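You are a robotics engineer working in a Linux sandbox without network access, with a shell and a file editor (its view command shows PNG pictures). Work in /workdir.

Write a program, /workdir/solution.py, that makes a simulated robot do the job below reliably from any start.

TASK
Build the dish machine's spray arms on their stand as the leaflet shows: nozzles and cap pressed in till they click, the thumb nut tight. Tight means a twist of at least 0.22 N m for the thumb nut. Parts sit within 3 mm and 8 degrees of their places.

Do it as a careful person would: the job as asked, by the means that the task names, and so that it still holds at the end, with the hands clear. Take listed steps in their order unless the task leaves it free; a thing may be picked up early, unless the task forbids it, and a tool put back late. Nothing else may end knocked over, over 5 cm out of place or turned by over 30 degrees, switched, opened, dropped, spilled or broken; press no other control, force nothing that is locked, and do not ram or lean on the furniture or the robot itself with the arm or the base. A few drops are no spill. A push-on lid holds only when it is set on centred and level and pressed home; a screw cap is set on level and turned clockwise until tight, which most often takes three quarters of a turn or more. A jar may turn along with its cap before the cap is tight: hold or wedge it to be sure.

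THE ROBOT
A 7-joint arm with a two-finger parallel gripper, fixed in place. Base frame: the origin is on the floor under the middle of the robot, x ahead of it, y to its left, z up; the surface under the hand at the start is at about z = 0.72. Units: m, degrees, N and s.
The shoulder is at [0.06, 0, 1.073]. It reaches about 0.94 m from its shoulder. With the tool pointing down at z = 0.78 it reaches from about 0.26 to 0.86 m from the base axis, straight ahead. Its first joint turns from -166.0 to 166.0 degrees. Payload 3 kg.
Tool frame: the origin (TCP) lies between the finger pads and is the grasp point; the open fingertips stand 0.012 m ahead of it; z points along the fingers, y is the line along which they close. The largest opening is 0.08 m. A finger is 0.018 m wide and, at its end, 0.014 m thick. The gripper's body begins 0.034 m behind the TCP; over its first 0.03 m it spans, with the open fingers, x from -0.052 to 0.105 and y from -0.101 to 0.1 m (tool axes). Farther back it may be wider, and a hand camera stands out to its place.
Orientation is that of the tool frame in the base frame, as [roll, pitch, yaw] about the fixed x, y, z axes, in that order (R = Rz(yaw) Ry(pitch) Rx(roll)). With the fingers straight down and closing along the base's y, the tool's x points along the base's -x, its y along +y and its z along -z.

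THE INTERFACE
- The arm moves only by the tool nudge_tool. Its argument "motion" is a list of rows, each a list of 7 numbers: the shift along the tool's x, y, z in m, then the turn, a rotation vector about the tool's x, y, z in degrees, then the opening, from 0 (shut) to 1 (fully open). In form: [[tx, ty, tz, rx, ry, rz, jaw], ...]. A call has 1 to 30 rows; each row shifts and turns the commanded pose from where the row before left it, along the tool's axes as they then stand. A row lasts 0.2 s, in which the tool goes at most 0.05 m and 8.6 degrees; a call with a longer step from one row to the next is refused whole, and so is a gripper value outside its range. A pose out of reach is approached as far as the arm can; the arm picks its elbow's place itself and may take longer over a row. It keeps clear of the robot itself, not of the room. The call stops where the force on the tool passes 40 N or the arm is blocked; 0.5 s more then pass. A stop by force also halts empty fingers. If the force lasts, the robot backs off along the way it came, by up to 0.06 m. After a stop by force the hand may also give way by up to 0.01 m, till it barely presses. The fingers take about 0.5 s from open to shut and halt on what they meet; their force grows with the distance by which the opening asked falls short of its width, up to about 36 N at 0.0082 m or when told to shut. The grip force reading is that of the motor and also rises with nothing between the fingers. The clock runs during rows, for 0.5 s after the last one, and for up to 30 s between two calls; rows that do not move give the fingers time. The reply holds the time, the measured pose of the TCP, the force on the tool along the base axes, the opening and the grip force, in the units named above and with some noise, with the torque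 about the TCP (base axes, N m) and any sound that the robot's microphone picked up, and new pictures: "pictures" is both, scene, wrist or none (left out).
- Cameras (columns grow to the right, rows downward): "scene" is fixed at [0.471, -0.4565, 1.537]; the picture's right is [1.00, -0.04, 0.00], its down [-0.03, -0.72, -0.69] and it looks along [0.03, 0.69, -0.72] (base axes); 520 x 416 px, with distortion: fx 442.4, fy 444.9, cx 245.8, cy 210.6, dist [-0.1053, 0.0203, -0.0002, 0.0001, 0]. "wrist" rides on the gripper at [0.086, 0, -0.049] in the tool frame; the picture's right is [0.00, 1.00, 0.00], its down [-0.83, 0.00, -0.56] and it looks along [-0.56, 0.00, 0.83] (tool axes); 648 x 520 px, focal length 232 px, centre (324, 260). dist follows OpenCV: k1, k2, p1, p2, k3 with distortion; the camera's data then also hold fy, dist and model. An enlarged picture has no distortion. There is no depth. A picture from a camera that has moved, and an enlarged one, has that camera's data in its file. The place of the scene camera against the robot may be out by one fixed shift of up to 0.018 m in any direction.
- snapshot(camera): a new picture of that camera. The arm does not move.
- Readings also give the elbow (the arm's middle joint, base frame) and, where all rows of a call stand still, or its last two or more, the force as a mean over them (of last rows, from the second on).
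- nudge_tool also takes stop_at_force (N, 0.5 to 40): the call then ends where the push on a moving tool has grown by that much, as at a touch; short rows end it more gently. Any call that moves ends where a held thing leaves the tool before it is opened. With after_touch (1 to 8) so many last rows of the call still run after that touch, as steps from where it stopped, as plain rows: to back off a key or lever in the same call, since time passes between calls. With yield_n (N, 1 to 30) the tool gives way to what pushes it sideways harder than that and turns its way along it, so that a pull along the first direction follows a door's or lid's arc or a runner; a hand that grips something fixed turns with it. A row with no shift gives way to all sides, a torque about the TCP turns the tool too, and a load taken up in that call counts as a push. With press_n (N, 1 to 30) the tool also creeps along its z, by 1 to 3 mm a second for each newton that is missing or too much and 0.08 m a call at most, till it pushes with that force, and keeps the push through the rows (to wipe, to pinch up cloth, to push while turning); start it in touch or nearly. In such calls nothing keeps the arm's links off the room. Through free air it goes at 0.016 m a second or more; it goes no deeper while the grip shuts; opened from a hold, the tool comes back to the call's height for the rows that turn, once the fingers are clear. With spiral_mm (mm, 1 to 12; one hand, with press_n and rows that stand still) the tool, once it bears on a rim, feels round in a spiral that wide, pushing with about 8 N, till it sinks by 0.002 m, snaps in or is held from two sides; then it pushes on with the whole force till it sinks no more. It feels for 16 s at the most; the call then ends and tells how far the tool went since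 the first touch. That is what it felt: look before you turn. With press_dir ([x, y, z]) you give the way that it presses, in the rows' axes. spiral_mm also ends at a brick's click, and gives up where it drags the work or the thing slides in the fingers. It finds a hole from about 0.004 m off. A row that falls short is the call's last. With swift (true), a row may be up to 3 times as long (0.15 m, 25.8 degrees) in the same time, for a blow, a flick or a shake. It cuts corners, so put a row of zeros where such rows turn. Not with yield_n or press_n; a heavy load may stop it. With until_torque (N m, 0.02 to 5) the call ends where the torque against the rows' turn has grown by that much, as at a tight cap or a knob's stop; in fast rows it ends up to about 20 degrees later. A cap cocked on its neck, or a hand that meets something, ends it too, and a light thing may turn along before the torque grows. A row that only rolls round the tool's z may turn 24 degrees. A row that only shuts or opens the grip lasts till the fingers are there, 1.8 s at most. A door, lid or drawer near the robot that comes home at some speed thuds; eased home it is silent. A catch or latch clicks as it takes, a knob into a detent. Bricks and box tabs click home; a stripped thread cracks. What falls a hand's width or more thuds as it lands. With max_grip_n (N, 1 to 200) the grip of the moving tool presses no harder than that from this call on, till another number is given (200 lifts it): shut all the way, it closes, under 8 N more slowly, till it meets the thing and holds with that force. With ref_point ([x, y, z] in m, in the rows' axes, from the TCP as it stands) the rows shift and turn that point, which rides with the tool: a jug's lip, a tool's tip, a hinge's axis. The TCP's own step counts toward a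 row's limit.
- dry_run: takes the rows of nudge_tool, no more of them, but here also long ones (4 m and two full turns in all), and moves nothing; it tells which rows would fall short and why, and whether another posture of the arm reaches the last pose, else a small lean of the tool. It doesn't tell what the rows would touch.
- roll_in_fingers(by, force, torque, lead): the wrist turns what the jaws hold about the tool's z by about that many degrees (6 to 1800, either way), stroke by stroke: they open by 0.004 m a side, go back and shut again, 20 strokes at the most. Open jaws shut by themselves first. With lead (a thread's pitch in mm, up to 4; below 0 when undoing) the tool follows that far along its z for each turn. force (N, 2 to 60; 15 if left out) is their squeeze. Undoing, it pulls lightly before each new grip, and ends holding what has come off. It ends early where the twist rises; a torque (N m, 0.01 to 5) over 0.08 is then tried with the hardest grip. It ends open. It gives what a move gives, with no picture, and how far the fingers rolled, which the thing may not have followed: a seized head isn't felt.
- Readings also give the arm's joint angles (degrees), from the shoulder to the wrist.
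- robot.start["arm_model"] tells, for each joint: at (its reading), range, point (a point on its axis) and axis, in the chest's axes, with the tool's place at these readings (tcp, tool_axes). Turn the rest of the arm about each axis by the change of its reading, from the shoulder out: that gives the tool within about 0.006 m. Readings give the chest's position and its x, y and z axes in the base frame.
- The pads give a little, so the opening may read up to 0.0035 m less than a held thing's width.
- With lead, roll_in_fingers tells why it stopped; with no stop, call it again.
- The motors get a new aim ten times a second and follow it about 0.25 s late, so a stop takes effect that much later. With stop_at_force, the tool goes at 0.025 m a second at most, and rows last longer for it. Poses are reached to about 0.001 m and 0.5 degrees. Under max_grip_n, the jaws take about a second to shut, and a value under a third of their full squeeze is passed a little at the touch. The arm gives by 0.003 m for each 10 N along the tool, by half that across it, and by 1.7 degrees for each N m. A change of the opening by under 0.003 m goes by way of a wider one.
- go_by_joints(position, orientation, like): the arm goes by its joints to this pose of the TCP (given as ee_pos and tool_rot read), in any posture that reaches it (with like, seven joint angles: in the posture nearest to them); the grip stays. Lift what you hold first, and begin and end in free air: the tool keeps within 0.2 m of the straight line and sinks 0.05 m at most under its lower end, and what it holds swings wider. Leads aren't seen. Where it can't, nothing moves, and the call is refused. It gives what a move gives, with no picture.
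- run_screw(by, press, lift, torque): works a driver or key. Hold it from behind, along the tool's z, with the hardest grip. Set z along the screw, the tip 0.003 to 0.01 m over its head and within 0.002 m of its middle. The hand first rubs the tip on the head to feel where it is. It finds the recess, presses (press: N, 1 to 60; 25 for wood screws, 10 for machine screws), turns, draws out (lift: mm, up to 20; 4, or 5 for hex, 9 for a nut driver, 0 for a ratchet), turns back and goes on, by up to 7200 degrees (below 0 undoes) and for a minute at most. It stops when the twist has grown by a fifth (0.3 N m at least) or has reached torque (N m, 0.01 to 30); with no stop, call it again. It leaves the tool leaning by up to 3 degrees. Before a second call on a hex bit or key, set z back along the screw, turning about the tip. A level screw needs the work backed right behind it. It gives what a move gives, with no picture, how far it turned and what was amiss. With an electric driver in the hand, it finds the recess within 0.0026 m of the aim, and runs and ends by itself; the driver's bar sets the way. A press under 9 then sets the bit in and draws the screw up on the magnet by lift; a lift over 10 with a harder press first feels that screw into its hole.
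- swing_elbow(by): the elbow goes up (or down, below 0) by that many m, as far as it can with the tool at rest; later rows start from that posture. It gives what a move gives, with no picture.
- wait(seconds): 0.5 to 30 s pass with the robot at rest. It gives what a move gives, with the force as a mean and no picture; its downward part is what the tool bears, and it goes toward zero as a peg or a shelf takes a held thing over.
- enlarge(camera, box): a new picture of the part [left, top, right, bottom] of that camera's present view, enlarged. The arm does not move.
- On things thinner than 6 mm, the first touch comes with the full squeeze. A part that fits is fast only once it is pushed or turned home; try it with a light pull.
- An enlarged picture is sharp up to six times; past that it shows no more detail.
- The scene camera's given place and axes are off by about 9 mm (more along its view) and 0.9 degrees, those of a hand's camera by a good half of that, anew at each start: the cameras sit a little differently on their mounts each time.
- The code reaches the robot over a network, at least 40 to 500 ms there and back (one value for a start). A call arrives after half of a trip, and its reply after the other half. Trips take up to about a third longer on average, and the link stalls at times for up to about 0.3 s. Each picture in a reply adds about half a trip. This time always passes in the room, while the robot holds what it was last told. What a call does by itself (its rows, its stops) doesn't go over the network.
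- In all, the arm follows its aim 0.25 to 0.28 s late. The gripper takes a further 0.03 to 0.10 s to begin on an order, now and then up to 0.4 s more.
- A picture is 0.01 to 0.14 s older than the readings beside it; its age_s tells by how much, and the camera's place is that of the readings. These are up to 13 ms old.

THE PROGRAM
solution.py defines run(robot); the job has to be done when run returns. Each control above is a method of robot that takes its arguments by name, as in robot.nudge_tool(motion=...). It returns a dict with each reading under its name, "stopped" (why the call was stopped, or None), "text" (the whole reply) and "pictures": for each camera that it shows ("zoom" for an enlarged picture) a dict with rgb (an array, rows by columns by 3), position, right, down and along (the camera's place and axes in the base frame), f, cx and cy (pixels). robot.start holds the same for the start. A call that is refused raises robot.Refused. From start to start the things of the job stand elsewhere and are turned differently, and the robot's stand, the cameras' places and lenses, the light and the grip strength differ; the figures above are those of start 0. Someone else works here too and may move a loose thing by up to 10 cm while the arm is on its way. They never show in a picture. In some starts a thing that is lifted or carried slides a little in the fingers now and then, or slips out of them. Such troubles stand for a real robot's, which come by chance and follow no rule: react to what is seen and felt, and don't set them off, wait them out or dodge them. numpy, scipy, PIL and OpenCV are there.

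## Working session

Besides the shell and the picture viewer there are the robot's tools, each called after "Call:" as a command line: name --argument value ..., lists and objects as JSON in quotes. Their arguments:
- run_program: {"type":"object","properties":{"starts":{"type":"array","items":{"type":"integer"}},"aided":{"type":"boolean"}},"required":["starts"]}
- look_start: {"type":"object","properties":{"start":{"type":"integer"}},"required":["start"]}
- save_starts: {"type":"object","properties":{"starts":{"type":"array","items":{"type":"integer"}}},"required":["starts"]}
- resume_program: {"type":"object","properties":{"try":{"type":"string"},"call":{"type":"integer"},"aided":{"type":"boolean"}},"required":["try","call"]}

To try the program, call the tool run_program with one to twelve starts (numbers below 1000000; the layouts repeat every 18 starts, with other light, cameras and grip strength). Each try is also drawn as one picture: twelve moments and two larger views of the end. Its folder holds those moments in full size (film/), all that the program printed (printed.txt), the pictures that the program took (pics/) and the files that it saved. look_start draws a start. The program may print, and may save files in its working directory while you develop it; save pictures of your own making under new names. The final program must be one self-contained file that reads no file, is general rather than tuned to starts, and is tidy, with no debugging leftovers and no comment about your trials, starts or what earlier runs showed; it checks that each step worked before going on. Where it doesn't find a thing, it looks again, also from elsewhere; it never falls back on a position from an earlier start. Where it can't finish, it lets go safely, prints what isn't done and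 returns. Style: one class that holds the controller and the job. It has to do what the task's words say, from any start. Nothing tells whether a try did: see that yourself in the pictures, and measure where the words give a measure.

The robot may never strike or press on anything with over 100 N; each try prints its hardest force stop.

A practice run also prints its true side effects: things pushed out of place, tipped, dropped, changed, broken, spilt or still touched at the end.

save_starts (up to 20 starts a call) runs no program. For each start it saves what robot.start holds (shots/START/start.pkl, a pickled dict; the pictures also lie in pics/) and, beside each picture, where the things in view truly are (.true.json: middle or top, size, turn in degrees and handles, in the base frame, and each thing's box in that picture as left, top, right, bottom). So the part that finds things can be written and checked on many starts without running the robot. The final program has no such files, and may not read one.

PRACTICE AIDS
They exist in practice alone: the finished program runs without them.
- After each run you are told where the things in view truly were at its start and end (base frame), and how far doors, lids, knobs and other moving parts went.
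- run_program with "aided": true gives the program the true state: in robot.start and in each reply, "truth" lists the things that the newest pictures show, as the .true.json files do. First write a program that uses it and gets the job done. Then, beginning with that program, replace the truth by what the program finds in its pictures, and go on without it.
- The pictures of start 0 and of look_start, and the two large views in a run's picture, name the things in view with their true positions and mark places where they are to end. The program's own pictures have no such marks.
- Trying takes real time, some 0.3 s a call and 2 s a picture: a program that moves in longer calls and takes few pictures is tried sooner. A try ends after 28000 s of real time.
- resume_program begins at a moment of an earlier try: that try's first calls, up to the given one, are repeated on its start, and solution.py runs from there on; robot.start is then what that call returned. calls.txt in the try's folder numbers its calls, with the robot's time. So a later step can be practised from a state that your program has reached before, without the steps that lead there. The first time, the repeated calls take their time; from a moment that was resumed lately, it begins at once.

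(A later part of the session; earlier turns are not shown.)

```bash
cd /workdir && cat src/30_find.py
```

```text
    # ---- Finding things ----

    def plan_view(self, view, image, frame, half, step):
        """An image of a view as seen square on a frame's xy plane, with the points that it shows."""
        x, y = np.meshgrid(*(np.arange(-h, h + step / 2, step) for h in half))
        points = apply(frame, np.dstack([x, y, 0 * x]))
        return cv2.remap(image, np.float32(self.project(view, points)[0]), None, cv2.INTER_LINEAR), points

    def find_board(self, kind, views):
        """The score and pose of the rack or the mat, from the patch of its colour that fits its size best."""
        model, found = SHAPES[kind], []
        for view in views:
            mask, points = self.plan_view(view, np.uint8((view.colours == model.colour) & view.free),
                                          shift(300, 0, TABLE + model.high[2]), (700, 1000), 3)
            mask = cv2.morphologyEx(mask, cv2.MORPH_CLOSE, np.ones((21, 21), np.uint8))
            for contour in cv2.findContours(mask, cv2.RETR_EXTERNAL, cv2.CHAIN_APPROX_SIMPLE)[0]:
                if cv2.contourArea(contour) * 9 > model.high[0] * model.high[1]:
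                    middle, sides, yaw = cv2.minAreaRect(np.float32(points[contour[:, 0, 1], contour[:, 0, 0], :2]))
                    misfit = norm(np.sort(sides)[::-1] / 2 / model.high[:2] - 1)
                    yaw += 90 * (sides[0] < sides[1])
                    found.append((1 - 2 * misfit, shift(*middle, TABLE) @ turn("z", yaw)))
        return max(found, key=lambda f: f[0], default=(0.0, None))

    def find_long(self, kind, views):
        """The score and pose of a long thing, sought along the straight edges in the pictures."""
        model, leaning = SHAPES[kind], kind == "leaflet"
        bar = model.solids[0]
        length, width = bar.outline.max(0)
        ends = np.concatenate([self.ground(view, self.lines(view), TABLE + (5 if leaning else bar.z[1]))
                               for view in views])
        spans = norm(ends[:, 1] - ends[:, 0], axis=1)
        tried, found = [], []
        for k in np.argsort(-spans):
            if not 0.4 * length < spans[k] < 2.1 * length or norm(ends[k, 0, :2]) > 1100 or any(
                    (abs(apply(back, ends[k]))[:, :2] < (1.5 * length, 3)).all() for back in tried):
                continue
            line = shift(*ends[k].mean(0)[:2], TABLE) @ turn("z", heading(ends[k, 1] - ends[k, 0]))
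            if leaning and line[:2, 1] @ line[:2, 3] < 0:
                line = line @ turn("z", 180)
            tried.append(inv(line))
            play = length - spans[k] / 2 + 12
            sides = np.add.outer([-width, width], [-3, 0, 3]).ravel()
            offsets = grid(np.arange(-play, play, 3), sides, [0, 6]) @ line[:3, :3].T
            scores = self.scan(model, line, offsets, views, 2.5)
            found.append((scores.max(), shift(*offsets[scores.argmax()]) @ line))
        spreads = (8, 8, 4, 8, 8, 5) if "arm" in kind else (8, 8, 0.3, 0.1, 0.1, 5)
        fits = []
        for _, pose in sorted(found, key=lambda f: -f[0])[:5]:
            home = pose if "arm" in kind else shift(0, 0, TABLE - pose[2, 3]) @ pose
            score, pose = self.fit(model, pose, views, WIDE_REACHES, (home, np.eye(3), spreads))
            fits.append((score * min(1, self.coverage(model, pose, views) / 0.7), pose))
        return max(fits, key=lambda f: f[0], default=(0.0, None))

    @staticmethod
    def lines(view):
        """The end pixels of a view's straight edges."""
        if "lines" not in view.maps:
            found = cv2.createLineSegmentDetector().detect(np.ascontiguousarray(view.rgb[..., 0]))[0]
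            view.maps["lines"] = np.zeros((0, 2, 2)) if found is None else found.reshape(-1, 2, 2)
        return view.maps["lines"]

    def rack_holes(self, view, rack):
        """The rack's open holes in a view: where they are on the rack, and their pixels."""
        model = SHAPES["rack"]
        offsets = grid(range(-24, 25, 3), range(-24, 25, 3), [0])
        turned = [rack @ turn("z", a) for a in (-6, -3, 0, 3, 6)]
        scores = np.array([self.scan(model, pose, offsets, [view], 3.5) for pose in turned])
        i, j = np.unravel_index(scores.argmax(), scores.shape)
        pose = self.fit(model, shift(*offsets[j]) @ turned[i], [view], WIDE_REACHES)[1]
        rows = []
        for hole in RACK_HOLES:
            patch, points = self.plan_view(view, view.rgb[..., 1] * view.free, pose @ shift(*hole), (10, 10), 0.25)
            rim = norm(points - apply(pose, hole), axis=2) > 8.5
            dark = np.clip((0.88 - patch / max(np.median(patch[rim]), 1)) / 0.2, 0, 1)
            if dark[rim].mean() < 0.01 and 55 < dark.sum() / 16 < 150:
                rows.append(np.r_[hole, self.project(view, np.tensordot(dark, points, 2) / dark.sum())[0]])
        return np.reshape(rows, (-1, 5))

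    def calibrate(self, sights, rack, views):
        """Finds how the hand camera sits on its mount from sights of the rack; tells whether it could."""
        sights = [(view, self.rack_holes(view, rack.pose)) for view in sights]
        sights = [(view, holes) for view, holes in sights if len(holes) >= 5]

        def misses(x):
            pose, rows = rack.pose @ to_pose(np.r_[x[6:9], 0, 0, x[9]]), [x[:3] / 30, x[3:6] / 3, x[8:9] * 3]
            for view, holes in sights:
                view.pose = view.given @ to_pose(x[:6])
                rows.append((self.project(view, apply(pose, holes[:, :3]))[0] - holes[:, 3:]).ravel())
            return np.concatenate(rows)

        best = least_squares(misses, np.zeros(10), loss="soft_l1", f_scale=0.4)
        good = len(sights) >= 3 and np.percentile(abs(best.fun), 80) < 1.0
        if good:
            self.camera_fix = to_pose(best.x[:6])
            rack.pose = rack.pose @ to_pose(np.r_[best.x[6:8], 0, 0, 0, best.x[9]])
        for view in views:
            view.pose = view.given @ self.camera_fix
        return good

    def novelties(self, views, height):
        """Spots at a height where the views show a small closed outline that no known thing explains."""
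        spots, maps = [], []
        for view in views:
            unknown = np.uint8(view.free)
            for thing in self.things:
                if thing.kind in ("rack", "mat", "stand"):
                    _, pixels, _, depths = self.edges(thing.model, thing.pose, view, 2000)
                    for pixel, depth in zip(np.clip(pixels, -99, 999), np.maximum(depths, 60)):
                        cv2.circle(unknown, tuple(map(int, pixel)), int(2 + 2 * view.f / depth), 0, -1)
                elif thing is not self.held:
                    pixels, depths = self.project(view, apply(thing.pose, thing.model.points))
                    if (depths > 10).sum() > 2:
                        hull = cv2.convexHull(np.int32(pixels[depths > 10]))
                        cv2.polylines(cv2.fillConvexPoly(unknown, hull, 0), [hull], True, 0, 5)
            scale = view.f / norm(self.ground(view, view.size / 2, TABLE) - view.pose[:3, 3])
            window = np.ones((int(14 * scale) * 2 + 1,) * 2, np.uint8)
            ways = [cv2.dilate(cv2.blur(edges * unknown, (3, 3)), window) for edges in self.edge_images(view)]
            closed = np.sort(ways, 0)[:4].mean(0) / 255
            worth = cv2.GaussianBlur(closed, (0, 0), 4 * scale) - 0.5 * cv2.blur(closed, (int(130 * scale),) * 2)
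            peaks = (worth == cv2.dilate(worth, window)) & (worth > 0.25)
            spots.append(self.ground(view, np.argwhere(peaks)[:, ::-1], TABLE + height))
            maps.append(worth * view.free)
        spots, kept = np.concatenate(spots), []
        pixels = [self.project(view, spots)[0] for view in views]
        worth = (sum(map(self.lookup, maps, pixels))
                 / (sum(map(self.lookup, [view.free for view in views], pixels)) + 0.7))
        for spot in spots[np.argsort(-worth)]:
            if norm(spot[:2]) < 1050 and all(norm(spot - other) > 14 for other in kept):
                kept.append(spot)
        return kept

    def support(self, points):
        """The height of the table or board under points."""
        heights = np.full(len(points), TABLE)
        for thing in self.things:
            if thing.kind in ("mat", "rack", "stand"):
                top = thing.model.solids[0].z[-1]
                local = apply(inv(thing.pose), points) * (1, 1, 0) + (0, 0, top - 2)
                over = (abs(local) < thing.model.high).all(1)
                over[over] = distance(thing.model.solids, local[over]) < -1.4
                heights[over] = TABLE + top
        return heights

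    def attitudes(self, kind, fallen):
        """The ways in which a part may rest, each with the leaning ways that an edge under it allows."""
        model = SHAPES[kind]
        spins = [turn("z", a) for a in range(0, model.period or 1, 15)]
        downhill = heading(self.thing("mat").pose[:3, 0]) + np.arange(0, 360, 45)
        leans = [turn("z", a) @ turn("y", tilt) @ turn("z", -a) for a, tilt in grid(downhill, [11, 17, 24])]
        if kind in NOZZLES or kind == "cap":
            fallen, leans = True, []
        ways = [(spin, [lean @ spin for lean in leans]) for spin in spins]
        if fallen:
            ways += [(spin @ turn("x", 180), []) for spin in spins if kind not in REVERSIBLE]
            ways += [(turn("z", a) @ turn("y", 100 if kind == "hub" else 90), []) for a in range(0, 360, 20)]
        return ways

    def identify(self, spot, kinds, views, fallen):
        """Scores, kinds and poses of parts that may explain what the views show at a spot."""
        views = self.sharpest(views, spot, 3)
        corner = np.r_[spot[:2] - 100, 0]
        floor = self.support(corner + grid(range(201), range(201), [0])).reshape(201, 201)

        def resting(model, attitude, places):
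            points = apply(attitude, model.points - model.middle)
            points = points[points[:, 2] < points[:, 2].min() + 12][::4]
            cells = np.rint(places[:, None, :2] + points[:, :2] - corner[:2]).astype(int)
            return np.c_[places[:, :2], (floor[cells[..., 0], cells[..., 1]] - points[:, 2]).max(1)]

        found, around = [], spot + grid(range(-16, 17, 2), range(-16, 17, 2), [0])
        colours = [self.lookup(view.colours, self.project(view, around)[0]) for view in views]
        for kind in kinds:
            model = SHAPES[kind]
            if not any(np.mean(seen == model.colour) > 0.04 for seen in colours):
                continue
            places = around if model.size < 40 else spot + grid(range(-30, 31, 3), range(-30, 31, 3), [0])
            for level, leaning in self.attitudes(kind, fallen):
                flat = resting(model, level, places)
                for attitude in [level] + leaning * bool(np.ptp(flat[:, 2]) > 1):
                    middles = resting(model, attitude, places)
                    middles = middles[(middles[:, 2] < flat[:, 2] - 1) | (attitude is level)]
                    if len(middles):
                        pose = attitude @ shift(*-model.middle)
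                        scores = self.scan(model, pose, middles, views, 1.2 if model.size < 40 else 1.6)
                        found.append((scores.max(), kind, shift(*middles[scores.argmax()]) @ pose))
        fits = []
        for rough, kind, pose in sorted(found, key=lambda f: -f[0]):
            if rough > 0.3 and len(fits) < 8 and sum(f[1] == kind for f in fits) < 4:
                reaches = (SHAPES[kind].size / 18,) * 2 + REACHES
                score, pose = self.fit(SHAPES[kind], pose, views, reaches, (pose, np.eye(3), LOOSE))
                fits.append((score * self.coverage(SHAPES[kind], pose, views) ** 2, kind, pose))
        return fits

    def discover(self, views, fallen=False):
        """Looks in the views for the small parts whose places are not known."""
        for height in (16, 72, 19):
            missing = SMALL_PARTS - Counter(thing.kind for thing in self.things)
            kinds = [kind for kind in missing if SHAPES[kind].high[2] > height - 10]
            found, misses = [], 0
            for spot in self.novelties(views, height) if kinds else ():
                if misses < 14 and not any(f[0] > 0.45 and self.covers(*f[1:], spot[None], 6) for f in found):
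                    fits = self.identify(spot, kinds, views, fallen)
                    misses = 0 if any(f[0] > 0.45 for f in fits) else misses + 1
                    found += fits
            for score, kind, pose in sorted(found, key=lambda f: -f[0]):
                if score > 0.39 and missing[kind] and self.vacant(kind, pose):
                    self.add(kind, self.rested(kind, pose), score)
                    missing[kind] -= 1

    @staticmethod
    def covers(kind, pose, points, margin):
        """Whether a thing, grown by a margin, takes in a good share of these points."""
        solids = [s for s in SHAPES[kind].solids if kind not in SMALL_PARTS or not s.hollow]
        return (distance(solids, apply(inv(pose), points)) < margin).mean() > 0.1

    def vacant(self, kind, pose, part=None):
        """Whether no known thing, but for a part, is in the way of one of this kind at a pose."""
        body = apply(pose, SHAPES[kind].body)
        return not any(self.covers(t.kind, t.pose, body, -1) for t in self.things if t is not part)

    def rested(self, kind, pose):
        """A part's measured pose, set on what bears it, and level if it is nearly so."""
        model = SHAPES[kind]
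        middle = apply(pose, model.middle)
        if kind in REVERSIBLE and pose[2, 2] < 0:
            pose = pose @ turn("x", 180)
        downhill, tilt = turn("z", heading(pose[:3, 2])), angle(pose[:3, 2], UP)
        spin = heading((inv(downhill @ turn("y", tilt)) @ pose)[:3, 0]) if model.period else 0
        even = np.ptp(self.support(apply(pose, model.points))) == 0
        if abs((tilt + 45) % 90 - 45) < (9 if model.size < 40 else 5 if kind in SMALL_PARTS else 12 * even):
            tilt = 90 * round(tilt / 90)
        pose = shift(*middle) @ downhill @ turn("y", tilt) @ turn("z", spin) @ shift(*-model.middle)
        points = apply(pose, model.points)
        rise = (self.support(points) - points[:, 2]).max()
        return shift(0, 0, np.clip(rise, -3, 3) * (rise > -8)) @ pose

    def refit(self, thing, views, spreads, reaches=REACHES, detail=None):
        """Measures a thing, or a detail of it, near its known pose; tells whether the views show it there."""
        model = detail or thing.model
        views = [self.unhidden(view, thing, model) for view in views]
        score, pose = self.fit(model, thing.pose, views, reaches, (thing.pose, np.eye(3), spreads))
        thing.score = score
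        if score > SEEN:
            thing.pose = pose
        return score > SEEN

    def examine(self, part, view):
        """Measures a loose part in a close view, whichever way it lies; tells whether it is there."""
        small = part.kind in SMALL_PARTS
        fits = self.identify(apply(part.pose, part.model.middle), [part.kind], [view], True) if small else []
        fits.append(self.fit(part.model, part.pose, [view], REACHES if small else WIDE_REACHES,
                             (part.pose, np.eye(3), LOOSE)))
        for *_, pose in sorted(fits, key=lambda f: -f[0]):
            if self.vacant(part.kind, pose, part):
                part.pose = self.rested(part.kind, pose)
                break
        level = abs((angle(part.pose[:3, 2], UP) + 45) % 90 - 45) < 0.1
        there = self.refit(part, [view], (3, 3, 0.02, 0.02, 0.02, 10) if level else (3, 3, 0.2, 4, 4, 10))
        part.pose = self.rested(part.kind, part.pose)
        return there

    def seek(self, kind, views):
        """The pose of a large thing; more pictures, from elsewhere, join the views until it shows."""
        find = self.find_board if kind in ("rack", "mat") else self.find_long
        bearings = [20, -90, 90, -45, 0, 45]
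        while True:
            score, pose = find(kind, views)
            if score > SEEN + 0.025 * len(bearings):
                return pose
            if not bearings:
                raise RuntimeError(f"the {kind} is nowhere to be seen")
            views.append(self.look(apply(turn("z", bearings.pop()), [520, 0, TABLE]), None, 440, floor=HIGH))

    def survey(self):
        """Looks over the table, calibrates the hand camera and finds the things; tells whether it could."""
        del self.things[1:]
        wide = [self.view(self.robot.start["pictures"]["scene"]), self.picture()]
        mat, rack = (self.seek(kind, wide)[:3, 3] for kind in ("mat", "rack"))
        row = shift(*(mat + rack) / 2) @ turn("z", heading(rack - mat))
        wide, close, sights = [], [], []
        self.lookouts = apply(row, grid([-420, -140, 140, 420], [0], [0]))
        for point in self.lookouts:
            wide.append(self.look(point, None, 440, heading(-row[:3, 1] * (row[:2, 1] @ row[:2, 3])), HIGH))
            close += [self.picture(point + across * row[:3, 1], 185) for across in (-115, 115)]
            if norm(point - rack) < 500:
                sights.append(self.picture(rack, 175))
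        rack = self.add("rack", self.seek("rack", wide))
        sides = heading(self.tool[:3, 0]) + np.array([90, 160, 80]) * np.sign(self.joints[6] + 45.01)
        sights.append(self.look(rack.pose[:3, 3], 185, 400, sides[0], HIGH))
        self.calibrate(sights, rack, wide + close + sights)
        for kind in ("leaflet", "stand"):
            self.add(kind, self.seek(kind, wide))
        sights += [self.look(rack.pose[:3, 3], 145, 215, side) for side in sides[1:]]
        views = wide + close + sights
        if not self.calibrate(sights, rack, views):
            return False
        for kind in ("mat", "wash arm", "rinse arm"):
            self.add(kind, self.seek(kind, wide))
        for thing in self.things[2:]:
            self.refit(thing, views, LOOSE if thing.kind in GRIPS else LEVEL, WIDE_REACHES)
            if thing.kind in GRIPS:
                thing.pose = self.rested(thing.kind, thing.pose)
        self.discover(views)
        return True

    def loose(self, kind):
        return [thing for thing in self.things if thing.kind == kind and not thing.fitted]

    def lose(self, part):
        """Forgets where a part is, but for the spot where a search for it should begin."""
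        self.things = [thing for thing in self.things if thing is not part]
        self.last_seen = np.r_[part.pose[:2, 3], TABLE]
        self.held = None

    def search(self, kind, count=1):
        """Looks for so many parts of a kind, first where one was lost and then all over the table."""
        points = sorted(self.lookouts, key=lambda point: norm(point - self.last_seen))
        for point in [self.last_seen, *points]:
            if len(self.loose(kind)) >= count:
                return
            wide, close = [], []
            for side in heading(-point) + np.array([-40, 40]):
                wide.append(self.look(point, None, 340, side))
                close += [self.picture(point + across * self.tool[:3, 1], 160) for across in (-90, 90)]
            for thing in self.things:
                if thing.kind in SMALL_PARTS and not thing.fitted and self.coverage(thing.model, thing.pose, close) == 1:
                    if self.refit(thing, self.sharpest(close, thing.pose[:3, 3], 2), LOOSE):
                        thing.pose = self.rested(thing.kind, thing.pose)
                    else:
                        self.lose(thing)
            if kind not in SMALL_PARTS:
                score, pose = self.find_long(kind, wide)
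                if score > 0.42 and self.vacant(kind, pose):
                    self.refit(self.add(kind, pose), wide + close, LOOSE, WIDE_REACHES)
            self.discover(wide + close, True)
```

```bash
cd /workdir && cat src/50_job.py
```

```text
    # ---- The job ----

    def holding(self):
        """Whether the part is still between the fingers; if it has slipped out, it counts as lost."""
        if self.held:
            self.held.pose = self.tool @ self.in_hand
            if self.width < self.taken.grip.width - 5:
                self.lose(self.held)
        return bool(self.held)

    def lower(self, goal, pace=4.0, touches=2):
        """Goes to a pose with care and stops at a firm touch; tells whether the tool got there."""
        for _ in range(touches):
            if not self.move(goal, pace=pace, stop_at_force=8):
                break
        return norm((self.tool - goal)[:3, 3]) < 3

    def press(self, force, rows, **options):
        """Pushes straight down with a force for so many rows."""
        self.move(rest=rows, press_n=force, press_dir=(-self.tool[2, :3]).tolist(), **options)

    def let_go(self, rise):
        """Opens the fingers a little, once they press no more, and rises."""
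        self.held = None
        for _ in range(3):
            if not self.move(self.tool, self.tool, min(self.taken.grip.width + 8, 80)):
                break
        self.move(shift(0, 0, rise) @ self.aim, pace=15, rest=1)

    def approach(self, step, parts, aside):
        """Takes the hand over one of the parts and measures it; returns the plan for taking it."""
        plan = self.plan(step, parts, aside)
        part = plan.part if plan else parts[0]
        for _ in range(3):
            if not plan:
                return self.lose(part)
            hover = shift(*HOVER * plan.back) @ plan.pose
            self.opening = max(self.opening, plan.opening)
            if not self.travel(hover, plan.joints):
                return self.mishaps.append(plan.pose)
            view = self.picture(apply(part.pose, part.model.middle), min(0.7 * part.model.size + 10, 110))
            plan = self.examine(part, view) and self.plan(step, [part], aside)
            if plan and norm(to_vector(inv(hover) @ shift(*HOVER * plan.back) @ plan.pose)) < 12:
                return plan
        return None

    def fetch(self, step, parts, aside=False):
        """Tries to take one of the parts for a step, or so as to lay it aside."""
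        plan = self.approach(step, parts, aside)
        if not plan:
            return
        self.opening, self.taken = plan.opening, plan
        self.move(*(shift(*height * plan.back) @ plan.pose for height in (HOVER, 36, 28)))
        if self.lower(plan.pose):
            self.move(0)
        if self.opening or abs(self.width + 0.7 - plan.grip.width) > 3:
            self.mishaps.append(plan.pose)
            self.let_go(40)
            return
        self.held, self.in_hand = plan.part, inv(self.tool) @ plan.pose @ inv(plan.grip.pose)
        self.in_hand[1, 3] -= apply(self.in_hand, plan.part.model.middle)[1]
        self.move(shift(0, 0, 25) @ self.aim, pace=9)

    def set_down(self, plan=None):
        """Lays the held part down as planned, or else where it was taken."""
        for way in filter(None, (plan, self.taken)):
            if self.holding() and self.travel(shift(0, 0, 25) @ way.pose, way.joints) and self.holding():
                self.lower(way.pose, 2)
                self.held.pose = way.rest
                self.let_go(40)

    def make_room(self, todo):
        """Lays aside the loose parts near the stand that the coming steps would shut in."""
        for kind, last in {step.kind: k for k, step in enumerate(todo) if k}.items():
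            count = sum(step.kind == kind for step in todo)
            for _ in range(count + 3):
                self.search(kind, count)
                cramped = [part for part in self.loose(kind)
                           if norm((part.pose - self.thing("stand").pose)[:2, 3]) < 260
                           and self.hardship(part, todo[:last]) > self.hardship(part) + 20]
                if not cramped:
                    break
                self.fetch(todo[last], cramped, True)
                self.set_down(self.taken.onward)
                if self.holding():
                    raise RuntimeError(f"the {kind} could not be laid aside")

    def measure_held(self, view):
        """Finds how the part sits in the fingers, in which it may have slid; tells whether it shows."""
        part, model = self.held, self.held.model
        views = [Record(**{**vars(view), "free": np.ones_like(view.free)})]
        offsets = grid(range(-10, 11), [0], range(-10, 11)) @ self.tool[:3, :3].T
        swung = [self.tool @ turn("y", k * min(6, 500 / model.size)) @ self.in_hand for k in range(-6, 7)]
        scores = np.array([self.scan(model, start, offsets, views, 0.8) for start in swung])
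        i, j = np.unravel_index(scores.argmax(), scores.shape)
        kept, slid = (self.fit(model, start, views, REACHES + REACHES[2:], (start, self.tool[:3, :3], GRIPPED))
                      for start in (part.pose, shift(*offsets[j]) @ swung[i]))
        part.score, pose = slid if slid[0] > kept[0] + 0.03 else kept
        if part.score > SEEN:
            part.pose, self.in_hand = pose, inv(self.tool) @ pose
        return part.score > SEEN

    def measure_base(self, base, view):
        """Measures the stand by its spindle's tip, or an arm on it; tells whether the view shows it."""
        detail = SHAPES["spindle tip"] if base.kind == "stand" else None
        return self.refit(base, [view], (1, 1, 0.005, 0.005, 0.005, 0.005 if detail else 0.5), REACHES, detail)

    def find_work(self):
        """Looks for the stand anew and takes along the parts that are fitted on it."""
        stand = self.thing("stand")
        before, middle = stand.pose, stand.pose[:3, 3]
        views = [self.look(middle, None, 380, heading(-middle) + side) for side in (-40, 40)]
        if not self.refit(stand, views, LEVEL, WIDE_REACHES):
            stand.pose = self.seek("stand", views)
            stand.pose = stand.pose @ turn("z", 180 * (stand.pose[:3, 0] @ before[:3, 0] < 0))
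        for thing in self.things:
            if thing.fitted:
                thing.pose = stand.pose @ inv(before) @ thing.pose
                if "arm" in thing.kind:
                    self.refit(thing, views, LEVEL, WIDE_REACHES)

    def line_up(self, step):
        """Takes the held part over its seat, by pictures that show both; returns the way to place it."""
        part, base = self.held, self.thing(step.base)
        over = shift(0, 0, step.depth + (17 if part.model.size < 40 else 34))
        blocked = part.model.size > 75
        for attempt in range(6):
            hold = Record(pose=inv(self.in_hand), width=self.taken.grip.width)
            plan = self.placing(step, part, hold) or self.placing(step, part, hold, 1.5)
            if not plan:
                return self.set_down(self.laying(step, part, hold))
            # A part that would block the sight of the spindle waits beside it.
            beside = step.base == "stand" and (blocked or plan.pose[2, 0] > 0.25)
            away = np.sign(plan.pose[:3, 1] @ (plan.pose - self.thing("leaflet").pose)[:3, 3])
            arrived = self.travel(over @ plan.pose @ shift(0, min(part.model.size, 55) * away * beside), plan.joints)
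            if not self.holding():
                return None
            if not arrived:
                self.mishaps.append(plan.pose)
                continue
            radius = min(0.6 * part.model.size + 12, 90)
            held = self.measure_held(self.picture(apply(part.pose, part.model.middle), radius))
            there = self.measure_base(base, self.picture(apply(self.seat(step), (step.depth - 3) * UP), 32))
            aim = self.seat(step) @ plan.spin @ inv(self.in_hand)
            change, plan.pose = to_vector(inv(plan.pose) @ aim), aim
            if held and there and norm(change[:3]) < 2.5 and norm(change[3:]) < 4:
                plan.over = over @ aim
                return plan
            blocked |= not there
            if attempt == 2 and not there:
                self.find_work()
        return self.set_down()

    def insert(self, step, plan, feel):
        """Lowers the held part to its seat, if wished feeling for the way in; tells whether it is in."""
        def above(rise):
            return shift(0, 0, rise) @ plan.pose

        def height():
            return (self.tool - plan.pose)[2, 3]

        def entered():
            return self.clicked or height() < min(plan.lift + 3, step.mouth - 2.5)

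        threaded = step.depth > step.mouth
        self.move(plan.over, plan.over, above(step.depth + 7), pace=20, rest=1)
        if threaded and self.holding():
            self.lower(above(step.mouth + 7))
        if abs(height() - step.mouth - 7) < 3:
            self.swing(above(step.mouth + 3), self.joints, 0)
        if not self.holding():
            return False
        self.clicked = False
        if step.pressed:
            self.press(14 if plan.lift < 1 else 9, 10)
        else:
            goal = above(plan.lift)
            for _ in range(3):
                if self.lower(goal, 2 if step.mouth < 20 else 4, 1):
                    break
                goal[:2, 3] = self.tool[:2, 3]
        if (feel or threaded) and not entered():
            self.press(12, 5, spiral_mm=4)
            if not entered():
                self.lower(shift(0, 0, plan.lift - height()) @ self.tool)
        if entered() and norm((self.tool - plan.pose)[:2, 3]) < 5:
            return True
        self.mishaps.append(plan.pose)
        self.move(shift(0, 0, (plan.over - self.tool)[2, 3]) @ self.tool, pace=15)
        return False

    def press_home(self, step, part):
        """Presses on a part that stands in its seat, with the shut fingers, until it clicks."""
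        plan = self.placing(step, part, grip(0, shift(0, 0, part.model.high[2]) @ pointing(), 0, 0))
        if plan and self.travel(shift(0, 0, step.depth + 12) @ plan.pose, plan.joints):
            self.move(0, shift(0, 0, step.depth + 2) @ plan.pose, pace=5)
            for force in (14, 22):
                if not self.clicked and self.tool[2, 3] > plan.pose[2, 3] - 3:
                    self.press(force, 8)
            self.move(shift(0, 0, 25) @ self.tool, 40)

    def seated(self, part, seat):
        """Whether pictures show a part at its seat; its pose is then brought up to date."""
        middle, radius = apply(seat, part.model.middle), min(0.7 * part.model.size + 10, 130)
        for side in (None, 60, -60):
            view = (self.picture(middle, radius) if side is None else
                    self.look(middle, radius, 200, heading(self.tool[:3, 0]) + side))
            part.pose = seat
            if self.refit(part, [view], (0.3, 0.3, 2, 1, 1, 4), (5, 3.5) + REACHES):
                error = to_vector(inv(seat) @ part.pose)
                part.pose = seat @ turn("z", error[5])
                if norm(error[:3]) < 2 and norm(error[3:5 + (part.model.period > 30)]) < 6:
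                    return True
        return False

    def put(self, step, feel):
        """Tries to fit the held part; tells whether it is fitted."""
        part = self.held
        plan = self.line_up(step)
        if not (plan and self.insert(step, plan, feel)):
            return False
        part.pose = self.seat(step)
        self.let_go(30)
        if step.pressed and not self.clicked:
            self.press_home(step, part)
        part.fitted = self.seated(part, self.seat(step)) or (step.pressed and self.clicked)
        return part.fitted

    def snug(self):
        """Turns the held nut on in small steps while it resists; returns the most twist that it bore."""
        twists, most = [0.0, 0.0], 0.0
        for count in range(30):
            self.roll(4, 5, PITCH)
            twists.append(self.twist)
            most = max(most, np.mean(twists[-3:]))
            if most > 2 * TIGHT or np.mean(twists[-3:]) < most - 0.1 or (count > 5 and most < 0.08):
                break
        return most

    def tighten(self):
        """Screws the thumb nut down, stroke by stroke, until it is tight."""
        nut, stand = self.thing("thumb nut"), self.thing("stand")
        hold = min(GRIPS[nut.kind], key=lambda grip: grip.cost)
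        home = stand.pose @ shift(0, 0, NUT_HOME)
        rise, stiff, twists = (nut.pose - home)[2, 3], False, [0.0]
        poses = np.array([nut.pose @ spin @ hold.pose for spin in self.spins(nut)])
        joints, strain = self.postures(poses)
        k = np.argmin(strain + abs(joints[:, 6] - self.arm.low[6] - 40) / 10)
        if not self.travel(shift(0, 0, 25) @ poses[k], joints[k]):
            raise RuntimeError("the thumb nut is out of reach")
        begin = shift(0, 0, -rise) @ poses[k]
        for _ in range(26):
            self.move(shift(0, 0, rise) @ begin, 0, pace=10)
            if stiff:
                twists.append(self.snug())
            stiff = not stiff and self.roll(239, 24, PITCH, until_torque=0.17)
            rolled = (heading(begin[:3, 0]) - heading(self.tool[:3, 0]) + 30) % 360 - 30
            rise = max(rise - PITCH * rolled / 360, 0)
            self.move(hold.width + 12)
            if twists[-1] > 1.7 * TIGHT or np.sum(np.greater(twists, TIGHT)) == 3:
                break
            flats = nut.model.period * round(rolled / nut.model.period) if stiff else rolled
            begin = begin @ turn("z", rolled - flats)
            self.roll(-flats, 24)
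        self.move(shift(0, 0, 40) @ self.aim, rest=1)
        if max(twists) < 1.35 * TIGHT or not self.seated(nut, home):
            raise RuntimeError("the thumb nut is not tight")
        arm = self.thing("rinse arm")
        across = arm.pose[:3, 1] * (arm.pose[:3, 1] @ self.tool[:3, 0])
        view = self.look(arm.pose[:3, 3], 130, 230, heading(across))
        self.refit(arm, [view], (0.5, 0.5, 0.005, 0.005, 0.005, 5), (9, 7) + WIDE_REACHES)

    def do(self, step):
        """Does one step of the leaflet."""
        self.mishaps, puts = [], 0
        for _ in range(18):
            if not self.holding():
                self.search(step.kind)
                if not self.loose(step.kind):
                    raise RuntimeError(f"no {step.kind} is to be seen")
                self.fetch(step, self.loose(step.kind))
            elif self.put(step, puts > 0):
                return
            else:
                puts += 1
        raise RuntimeError(f"the {step.kind} could not be fitted")

    def build(self, todo):
        """Does the steps in their order and strikes each from the list once it is done."""
        while todo:
            if todo[0].kind not in SMALL_PARTS:
                self.make_room(todo)
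            self.do(todo[0])
            if todo[0].kind == "thumb nut":
                self.tighten()
            del todo[0]

    def run(self):
        todo = list(LEAFLET)
        try:
            if not (self.survey() or self.survey()):
                raise RuntimeError("the hand camera could not be calibrated")
            self.last_seen = self.lookouts.mean(0)
            for kind, count in SMALL_PARTS.items():
                self.search(kind, count)
            self.build(todo)
            print("The spray arms are built.")
        except (RuntimeError, self.robot.Refused) as trouble:
            print(f"Stopped: {trouble}. Not done: {', '.join(step.kind for step in todo)}.")
            if self.holding():
                self.set_down()
        self.move(shift(0, 0, max(TABLE + 220 - self.tool[2, 3], 0)) @ self.tool)


def run(robot):
    SprayArmBuilder(robot).run()
```

```bash
cd /workdir && cat src/40_plan.py src/10_motion.py
```

```text
    # ---- Planning holds ----

    def cheapest(self, options, judge):
        """The cheapest option whose tool pose the arm reaches; judge tells an option's further cost."""
        options = [option for option in options if option.pose[2, 2] < -0.4]
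        if not options:
            return None
        for option, joints, strain in zip(options, *self.postures(np.array([o.pose for o in options]))):
            option.joints = joints
            option.cost += strain + self.seconds(self.joints, joints) / 2
            option.cost += sum(max(25 - norm(to_vector(inv(bad) @ option.pose)), 0) for bad in self.mishaps)
        best = Record(cost=np.inf)
        for option in sorted(options, key=lambda o: o.cost):
            if option.cost < best.cost - 0.5:
                option.cost += judge(option)
                best = min(best, option, key=lambda o: o.cost)
        return best if best.cost < np.inf else None

    @staticmethod
    def spins(part):
        """The turns about its axis that leave a part as it is."""
        return [turn("z", a) for a in range(0, 360, part.model.period or 15)]

    def picking(self, part, pose, onward):
        """The best way to take a part at a pose; onward plans what is to follow with a grip."""
        followers = {}

        def judge(option):
            width, across = option.grip.width, option.pose[:3, 1]
            option.back = unit(UP - across * across[2])
            if self.clearance(option.joints, width, 1, part) < 0.7:
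                return np.inf
            costs = {}
            for opening in (width + 14, width + 9, width + 5):
                if self.clearance(option.joints, opening, 1, part) >= 0.7:
                    gap = self.clearance(option.joints, opening, 7, part, np.outer([6, 18, 34, HOVER], option.back))
                    costs[opening] = 40 / gap + 40 / (opening - width) - 8.5 if gap > 1 else np.inf
                    if gap > 6:
                        break
            if min(costs.values(), default=np.inf) == np.inf:
                return np.inf
            option.opening = min(costs, key=costs.get)
            if id(option.grip) not in followers:
                followers[id(option.grip)] = onward(option.grip)
            option.onward = followers[id(option.grip)]
            hover = shift(*HOVER * option.back) @ option.pose
            if not option.onward or all(s.cut_off or s.rise < 100 for s in self.stations(hover, option.joints)):
                return np.inf
            hidden = self.hidden(apply(pose, part.model.body[:20]), apply(hover, CAMERA), part).mean()
            return costs[option.opening] + option.onward.risk + 10 * hidden

        options = [Record(part=part, rest=pose, grip=grip, cost=grip.cost, pose=pose @ spin @ grip.pose)
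                   for grip in GRIPS[part.kind] for spin in self.spins(part)]
        return self.cheapest([option for option in options if abs(option.pose[2, 1]) < 0.5
                              and apply(option.pose, PALM)[:, 2].min() > TABLE + 2], judge)

    def seat(self, step):
        return self.thing(step.base).pose @ step.seat

    def placing(self, step, part, grip, slack=0.0):
        """The best way to bring a part to its seat with a grip, and how high above it to let go."""
        seat = self.seat(step)

        def judge(option):
            def gap(*lifts):
                return self.clearance(option.joints, grip.width + 8, 7, part, np.outer(lifts, UP))

            option.lift, spare = step.drop + slack, gap(step.drop + slack) - 1
            while spare > 0.2 and option.lift > 0:
                option.lift = max(option.lift - spare, 0)
                spare = gap(option.lift) - 1
            room = gap(*option.lift + np.array([6, 20, 40])) if spare > -0.1 else 0
            if room < 2:
                return np.inf
            eye = apply(option.pose, CAMERA) + (step.depth + 15) * UP
            hidden = self.hidden(apply(seat, grid([-8, 8], [-8, 8], [step.depth + 1])), eye, part).mean()
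            option.risk = 40 / room - 5.7 + 20 * hidden + option.lift / 5
            return option.risk

        return self.cheapest([Record(spin=spin, cost=0.0, pose=seat @ spin @ grip.pose)
                              for spin in self.spins(part)], judge)

    def laying(self, step, part, grip):
        """The best way to lay a part on the rack or the mat so that it can be taken anew and fitted."""
        model, usable = part.model, {}

        def lying(spot, attitude):
            pose = attitude @ shift(*-model.middle)
            return shift(*spot - UP * apply(pose, model.points)[:, 2].min()) @ pose

        def judge(option):
            if (self.clearance(option.joints, grip.width + 8, 1, part) < 0.7
                    or self.clearance(option.joints, grip.width + 8, 7, part, np.outer([8, 25], UP)) < 6):
                return np.inf
            key = option.rest.tobytes()
            if key not in usable:
                usable[key] = self.picking(part, option.rest, lambda other: self.placing(step, part, other))
            return 0 if usable[key] else np.inf

        spots = np.concatenate([apply(board.pose, grid([-52, 0, 52], [-26, 26], [board.model.high[2]]))
                                for board in (self.thing("rack"), self.thing("mat"))])
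        others = [apply(t.pose, t.model.points)[:, :2] for t in self.things
                  if t.kind not in ("rack", "mat") and t is not part]
        room = norm(spots[:, None, :2] - np.concatenate(others), axis=2).min(1)
        options = []
        for spot in spots[np.argsort(-room)[:2]]:
            for yaw, tilt, spin in grid(range(0, 360, 30), [0, 90, 110], [0, 180]):
                rest = lying(spot, turn("z", yaw) @ turn("y", min(tilt, 90)))
                pose = lying(spot + 0.5 * UP, turn("z", yaw) @ turn("y", tilt)) @ turn("z", spin) @ grip.pose
                options.append(Record(rest=rest, pose=pose, cost=tilt / 10, risk=0.0))
        return self.cheapest(options, judge)

    def plan(self, step, parts, aside=False):
        """The best way to take one of the parts: to its seat, or else (or if asked) to a better place."""
        for onward in (self.placing, self.laying)[aside:]:
            plans = [self.picking(part, part.pose, partial(onward, step, part)) for part in parts]
            if any(plans):
                return min(filter(None, plans), key=lambda plan: plan.cost)
        return None

    def hardship(self, part, steps=()):
        """How hard a loose part is to take once these steps are done."""
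        things = self.things
        self.things = [t for t in things if t.fitted or t is part or all(t.kind != s.kind for s in steps)]
        for step in steps:
            self.add(step.kind, self.seat(step))
        plan = self.picking(part, part.pose, lambda grip: Record(risk=0.0))
        self.things = things
        return plan.cost if plan else np.inf

class SprayArmBuilder:
    """Finds the parts, plans the hand's ways among them and fits them one by one."""

    def __init__(self, robot):
        self.robot = robot
        self.clicked = False
        self.note(robot.start)
        self.aim, self.opening = self.tool, min(self.width, 80)
        self.camera_fix = np.eye(4)
        self.held = self.in_hand = None
        chest = shift(*np.multiply(robot.start["chest position"], 1000))
        model = robot.start["arm_model"]
        tool = chest @ shift(*np.multiply(model["tcp"], 1000))
        tool[:3, :3] = Rotation.from_matrix(np.transpose(model["tool_axes"])).as_matrix()
        points, axes = apply(chest, np.multiply(model["point"], 1000)), unit(np.array(model["axis"]))
        twists = np.zeros((7, 4, 4))
        twists[:, :3, :3] = np.cross(np.eye(3), axes[:, None])
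        twists[:, :3, 3] = np.cross(points, axes)
        low, high = np.transpose(model["range"])
        self.arm = Record(at=np.array(model["at"]), low=low, high=high, points=points, axes=axes,
                          twists=twists, tool=tool)
        self.lens = self.view(robot.start["pictures"]["wrist"])
        self.mount = inv(self.tool) @ self.lens.pose
        self.things, self.mishaps, self.maps = [], [], []
        self.add("robot", shift(*points[0]) @ shift(0, 0, -333))

    def add(self, kind, pose, score=1.0):
        self.things.append(Record(kind=kind, model=SHAPES[kind], pose=pose, score=score, fitted=False))
        return self.things[-1]

    def thing(self, kind):
        return next((t for t in self.things if t.kind == kind), None)

    # ---- Moving ----

    def note(self, reply):
        """Keeps a reply's readings; returns why the call was stopped, if it was."""
        self.tool = shift(*np.multiply(reply["ee_pos"], 1000))
        self.tool[:3, :3] = Rotation.from_euler("xyz", reply["tool_rot"], degrees=True).as_matrix()
        self.joints = np.array(reply["joint angles"])
        self.width = reply["width"] * 1000
        self.force = np.array(reply["ft_force"])
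        self.twist = reply["wrist_torque"][2]
        self.clicked |= any(sound in str(reply.get("heard")) for sound in ("snap", "click"))
        return reply["stopped"]

    def send(self, rows, **options):
        """Runs rows of a shift, a turn and an opening; returns why they were stopped, if they were."""
        for first in range(0, len(rows), 30):
            batch = np.array(rows[first:first + 30], float)
            motion = (batch / (1000, 1000, 1000, 1, 1, 1, 80)).tolist()
            stopped = self.note(self.robot.nudge_tool(motion=motion, **options))
            for row in batch:
                self.aim = self.aim @ to_pose(row[:6])
            if stopped:
                self.aim = self.tool
                return stopped
            unloaded = shift(*-self.force * GIVE) @ self.tool
            if "press_n" in options or norm(to_vector(inv(unloaded) @ self.aim)) > 4:
                self.aim = unloaded
        return None

    def move(self, *steps, pace=45.0, rest=0, **options):
        """Goes straight through poses; a number among the steps is a new opening of the fingers."""
        rows, at = [], self.aim
        for step in steps:
            if np.isscalar(step):
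                self.opening = step
                rows.append([0] * 6 + [step])
                continue
            way = to_vector(inv(at) @ step)
            count = int(max(norm(way[:3]) / pace, norm(way[3:]) / 8)) + 1
            for k in range(count):
                along = way[:3] @ to_pose(way * k / count)[:3, :3]
                rows.append([*along / count, *way[3:] / count, self.opening])
            at = step
        return self.send(rows + [[0] * 6 + [self.opening]] * rest, **options)

    def roll(self, by, pace, pitch=0.0, **options):
        """Turns the tool about its z and follows a thread's pitch."""
        count = int(abs(by) / pace) + 1
        return self.send([[0, 0, pitch * by / 360 / count, 0, 0, by / count, self.opening]] * count, **options)

    def chain(self, joints):
        """The tool's poses and the joints' points and axes for rows of joint angles."""
        pose, points, axes = np.tile(np.eye(4), (len(joints), 1, 1)), [], []
        turns = np.radians(joints - self.arm.at).T[:, :, None, None]
        for twist, point, axis, a in zip(self.arm.twists, self.arm.points, self.arm.axes, turns):
            points.append(pose[:, :3, :3] @ point + pose[:, :3, 3])
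            axes.append(pose[:, :3, :3] @ axis)
            pose = pose @ (np.eye(4) + np.sin(a) * twist + (1 - np.cos(a)) * (twist @ twist))
        return pose @ self.arm.tool, np.stack(points, 1), np.stack(axes, 1)

    def postures(self, goals):
        """The easiest joint angles for tool poses and their strain (inf: out of reach)."""
        goals = np.repeat(goals, 3, 0)
        seeds = np.tile([[0.0, 20, 0, 120, 0, 45, 0], [0, 20, 0, 140, 80, 30, -80], [0, 20, 0, 140, -80, 30, 80]],
                        (len(goals) // 3, 1))
        seeds[:, 0] = heading(goals[:, :3, 3] - 200 * goals[:, :3, 2] - self.arm.points[0])
        seeds[:, 6] = (seeds[:, 6] + seeds[:, 0] - heading(goals[:, :3, 1]) + 315) % 360 - 225
        joints, strain = self.solve(goals, seeds)
        best = (strain.reshape(-1, 3) + (0, 0.3, 0.3)).argmin(1) + np.arange(0, len(goals), 3)
        return joints[best], strain[best]

    def solve(self, goals, seeds):
        """Joint angles for tool poses, found from seeds and kept off their limits, and their strain."""
        goals = np.asarray(goals)
        joints = np.broadcast_to(seeds, (len(goals), 7))
        easy = self.arm.low + (20, 15, 20, 44, 20, 25, 15), self.arm.high - (20, 15, 20, 10, 20, 60, 15)
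        liking = np.array([0, 0, 4, 0, 1, 0, 0]) * 2e-4
        for pull in np.r_[np.full(14, 10.0), 3, 1, 0.3, 0, 0, 0]:
            poses, points, axes = self.chain(joints)
            spin = Rotation.from_matrix(goals[:, :3, :3] @ poses[:, :3, :3].transpose(0, 2, 1)).as_rotvec()
            error = np.c_[(goals - poses)[:, :3, 3] / 300, spin]
            slopes = np.dstack([np.cross(axes, poses[:, None, :3, 3] - points) / 300, axes])
            excess = joints - np.clip(joints, *easy)
            stiffness = pull * (liking + 2e-3 * (excess != 0) + 5e-4) + 3e-4
            spring = pull * np.radians(liking * joints + 2e-3 * excess)
            step = np.degrees(np.linalg.solve(slopes @ slopes.transpose(0, 2, 1) + stiffness[:, None] * np.eye(7),
                                              slopes @ error[..., None] - spring[..., None])[..., 0])
            step /= np.maximum(1, abs(step).max(1, keepdims=True) / 20)
            joints = np.clip(joints + step, self.arm.low + 2, self.arm.high - 2)
        strain = ((excess / 7) ** 2).sum(1) + (liking * joints ** 2).sum(1)
        return joints, np.where(norm(error, axis=1) < 0.002, strain, np.inf)

    def seconds(self, start, end):
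        """About how long the arm takes between postures."""
        return (abs(end - start) * (1, 1, 0.5, 1, 1, 1, 0.8)).max(-1) / 30

    def gaps(self, points, enough, radii=0.0, ignore=()):
        """How far balls are from the table and the things on it, as far as that is under enough."""
        radii = np.broadcast_to(radii, len(points))
        bottoms = points[:, 2] - radii
        gaps = np.minimum(enough, bottoms - TABLE)
        for thing in self.things:
            if any(thing is other for other in ignore):
                continue
            model = thing.model
            top = apply(thing.pose, model.middle)[2] + abs(thing.pose[2, :3]) @ (model.high - model.middle)
            low = np.flatnonzero(bottoms < top + enough)
            local = (points[low] - thing.pose[:3, 3]) @ thing.pose[:3, :3]
            size = radii[low] + (8 if thing.kind == "leaflet" else 0)
            near = np.maximum(model.low - local, local - model.high).max(1) - size < enough
            if near.any():
                gaps[low[near]] = np.minimum(gaps[low[near]], distance(model.solids, local[near]) - size[near])
        return gaps

    def clearance(self, joints, opening, enough, part=None, shifts=((0, 0, 0),)):
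        """The least gap between the room and the arm in these postures, shifted in these ways.

        A part that is named does not count; otherwise what the hand holds counts as the arm's.
        """
        poses, points, axes = self.chain(np.atleast_2d(joints))
        finger = FINGER + (0, opening / 2, 0)
        load = [apply(self.in_hand, self.held.model.points[::3])] if self.held and not part else []
        hand = np.concatenate([PALM, finger, finger * (1, -1, 1), *load, grid([0], [0], [-150, -190, -230])])
        links = [points[:, 4] - back * axes[:, 4] + side * axes[:, 5] for back, side in
                 [*grid([0, 60, 120], [-55, 0, 55]), *grid([180, 240, 300, 360], [0])]]
        balls = np.concatenate([hand @ poses[:, :3, :3].transpose(0, 2, 1) + poses[:, None, :3, 3],
                                np.stack(links, 1)], 1)
        balls = np.concatenate([balls + offset for offset in shifts])
        radii = np.zeros(balls.shape[:2])
        radii[:, :len(PALM)], radii[:, len(hand) - 3:] = 2, 60
        return self.gaps(balls.reshape(-1, 3), enough, radii.ravel(), (part, self.held)).min()

    def stations(self, pose, joints):
        """Poses on a way up from a pose, drawn toward the middle of the arm's reach as far as need be."""
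        outward = (pose[:3, 3] - self.arm.points[0]) * (1, 1, 0)
        aside = unit(outward) * np.sign(480 - norm(outward))
        rises, slants = [0, 25, 50, 80, 110, 150, 200, 260, 330], np.array([0, 0.3, 0.6, 1.0])
        poses = [shift(*aside * slant * max(rise - 30, 0) + (0, 0, rise)) @ pose
                 for rise, slant in grid(rises, slants)]
        postures, strain = self.solve(poses, joints)
        strain = strain.reshape(len(rises), -1)
        cut_off = np.logical_or.accumulate(np.isinf(strain))
        best = (strain + 2 * slants + 100 * cut_off).argmin(1) + len(slants) * np.arange(len(rises))
        return [Record(pose=poses[k], joints=postures[k], rise=rise, cut_off=cut_off.flat[k])
                for k, rise in zip(best, rises) if np.isfinite(strain.flat[k])]

    def route(self, goal, joints, margin):
        """The two stations of the lowest way to a pose that keeps a margin from everything."""
        opening = self.width if self.held else self.opening

        def clear(postures):
            return self.clearance(postures, opening, margin) >= margin

        starts, ends = ([s for s in self.stations(*end) if clear(s.joints)]
                        for end in ((self.tool, self.joints), (goal, joints)))
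        pairs = [(a, b) for a in starts for b in ends]
        for a, b in sorted(pairs, key=lambda pair: sum(s.rise + 40 * (s.rise > 0) + 700 * s.cut_off for s in pair)):
            count = int(abs(a.joints - b.joints)[:6].max() / 3 + abs(a.joints - b.joints)[6] / 12) + 3
            way = np.linspace(a.joints, b.joints, count)
            if clear(way[1::4]) and clear(way):
                return a, b
        return None

    def swing(self, pose, joints, splits=2):
        """Goes by the joints to a pose, in halves where the robot refuses the whole way."""
        try:
            stopped = self.note(self.robot.go_by_joints(
                position=(pose[:3, 3] / 1000).tolist(), like=joints.tolist(),
                orientation=Rotation.from_matrix(pose[:3, :3]).as_euler("xyz", degrees=True).tolist()))
            self.aim = self.tool if stopped else pose
            return stopped
        except self.robot.Refused as refusal:
            if not splits:
                return str(refusal)
        half = (self.joints + joints) / 2
        return (self.swing(self.chain(half[None])[0][0], half, splits - 1)
                or self.swing(pose, joints, splits - 1))

    def travel(self, goal, joints):
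        """Rises, crosses and sinks to a pose in free air and rests there; tells whether it got there."""
        way, sink = to_vector(inv(self.tool) @ goal), []
        if norm(way[:3]) > 15 or norm(way[3:]) > 12:
            start, end = self.route(goal, joints, 18) or self.route(goal, joints, 9) or (None, None)
            if not start:
                return False
            lift = [shift(0, 0, 30) @ self.tool] * (start.rise > 30) + [start.pose]
            sink = [shift(0, 0, height) @ goal for height in (30, 10) if height < end.rise]
            if (start.rise and self.move(*lift)) or self.swing(end.pose, end.joints):
                return False
        return not self.move(*sink, goal, rest=2) and norm((self.tool - goal)[:3, 3]) < 7
```

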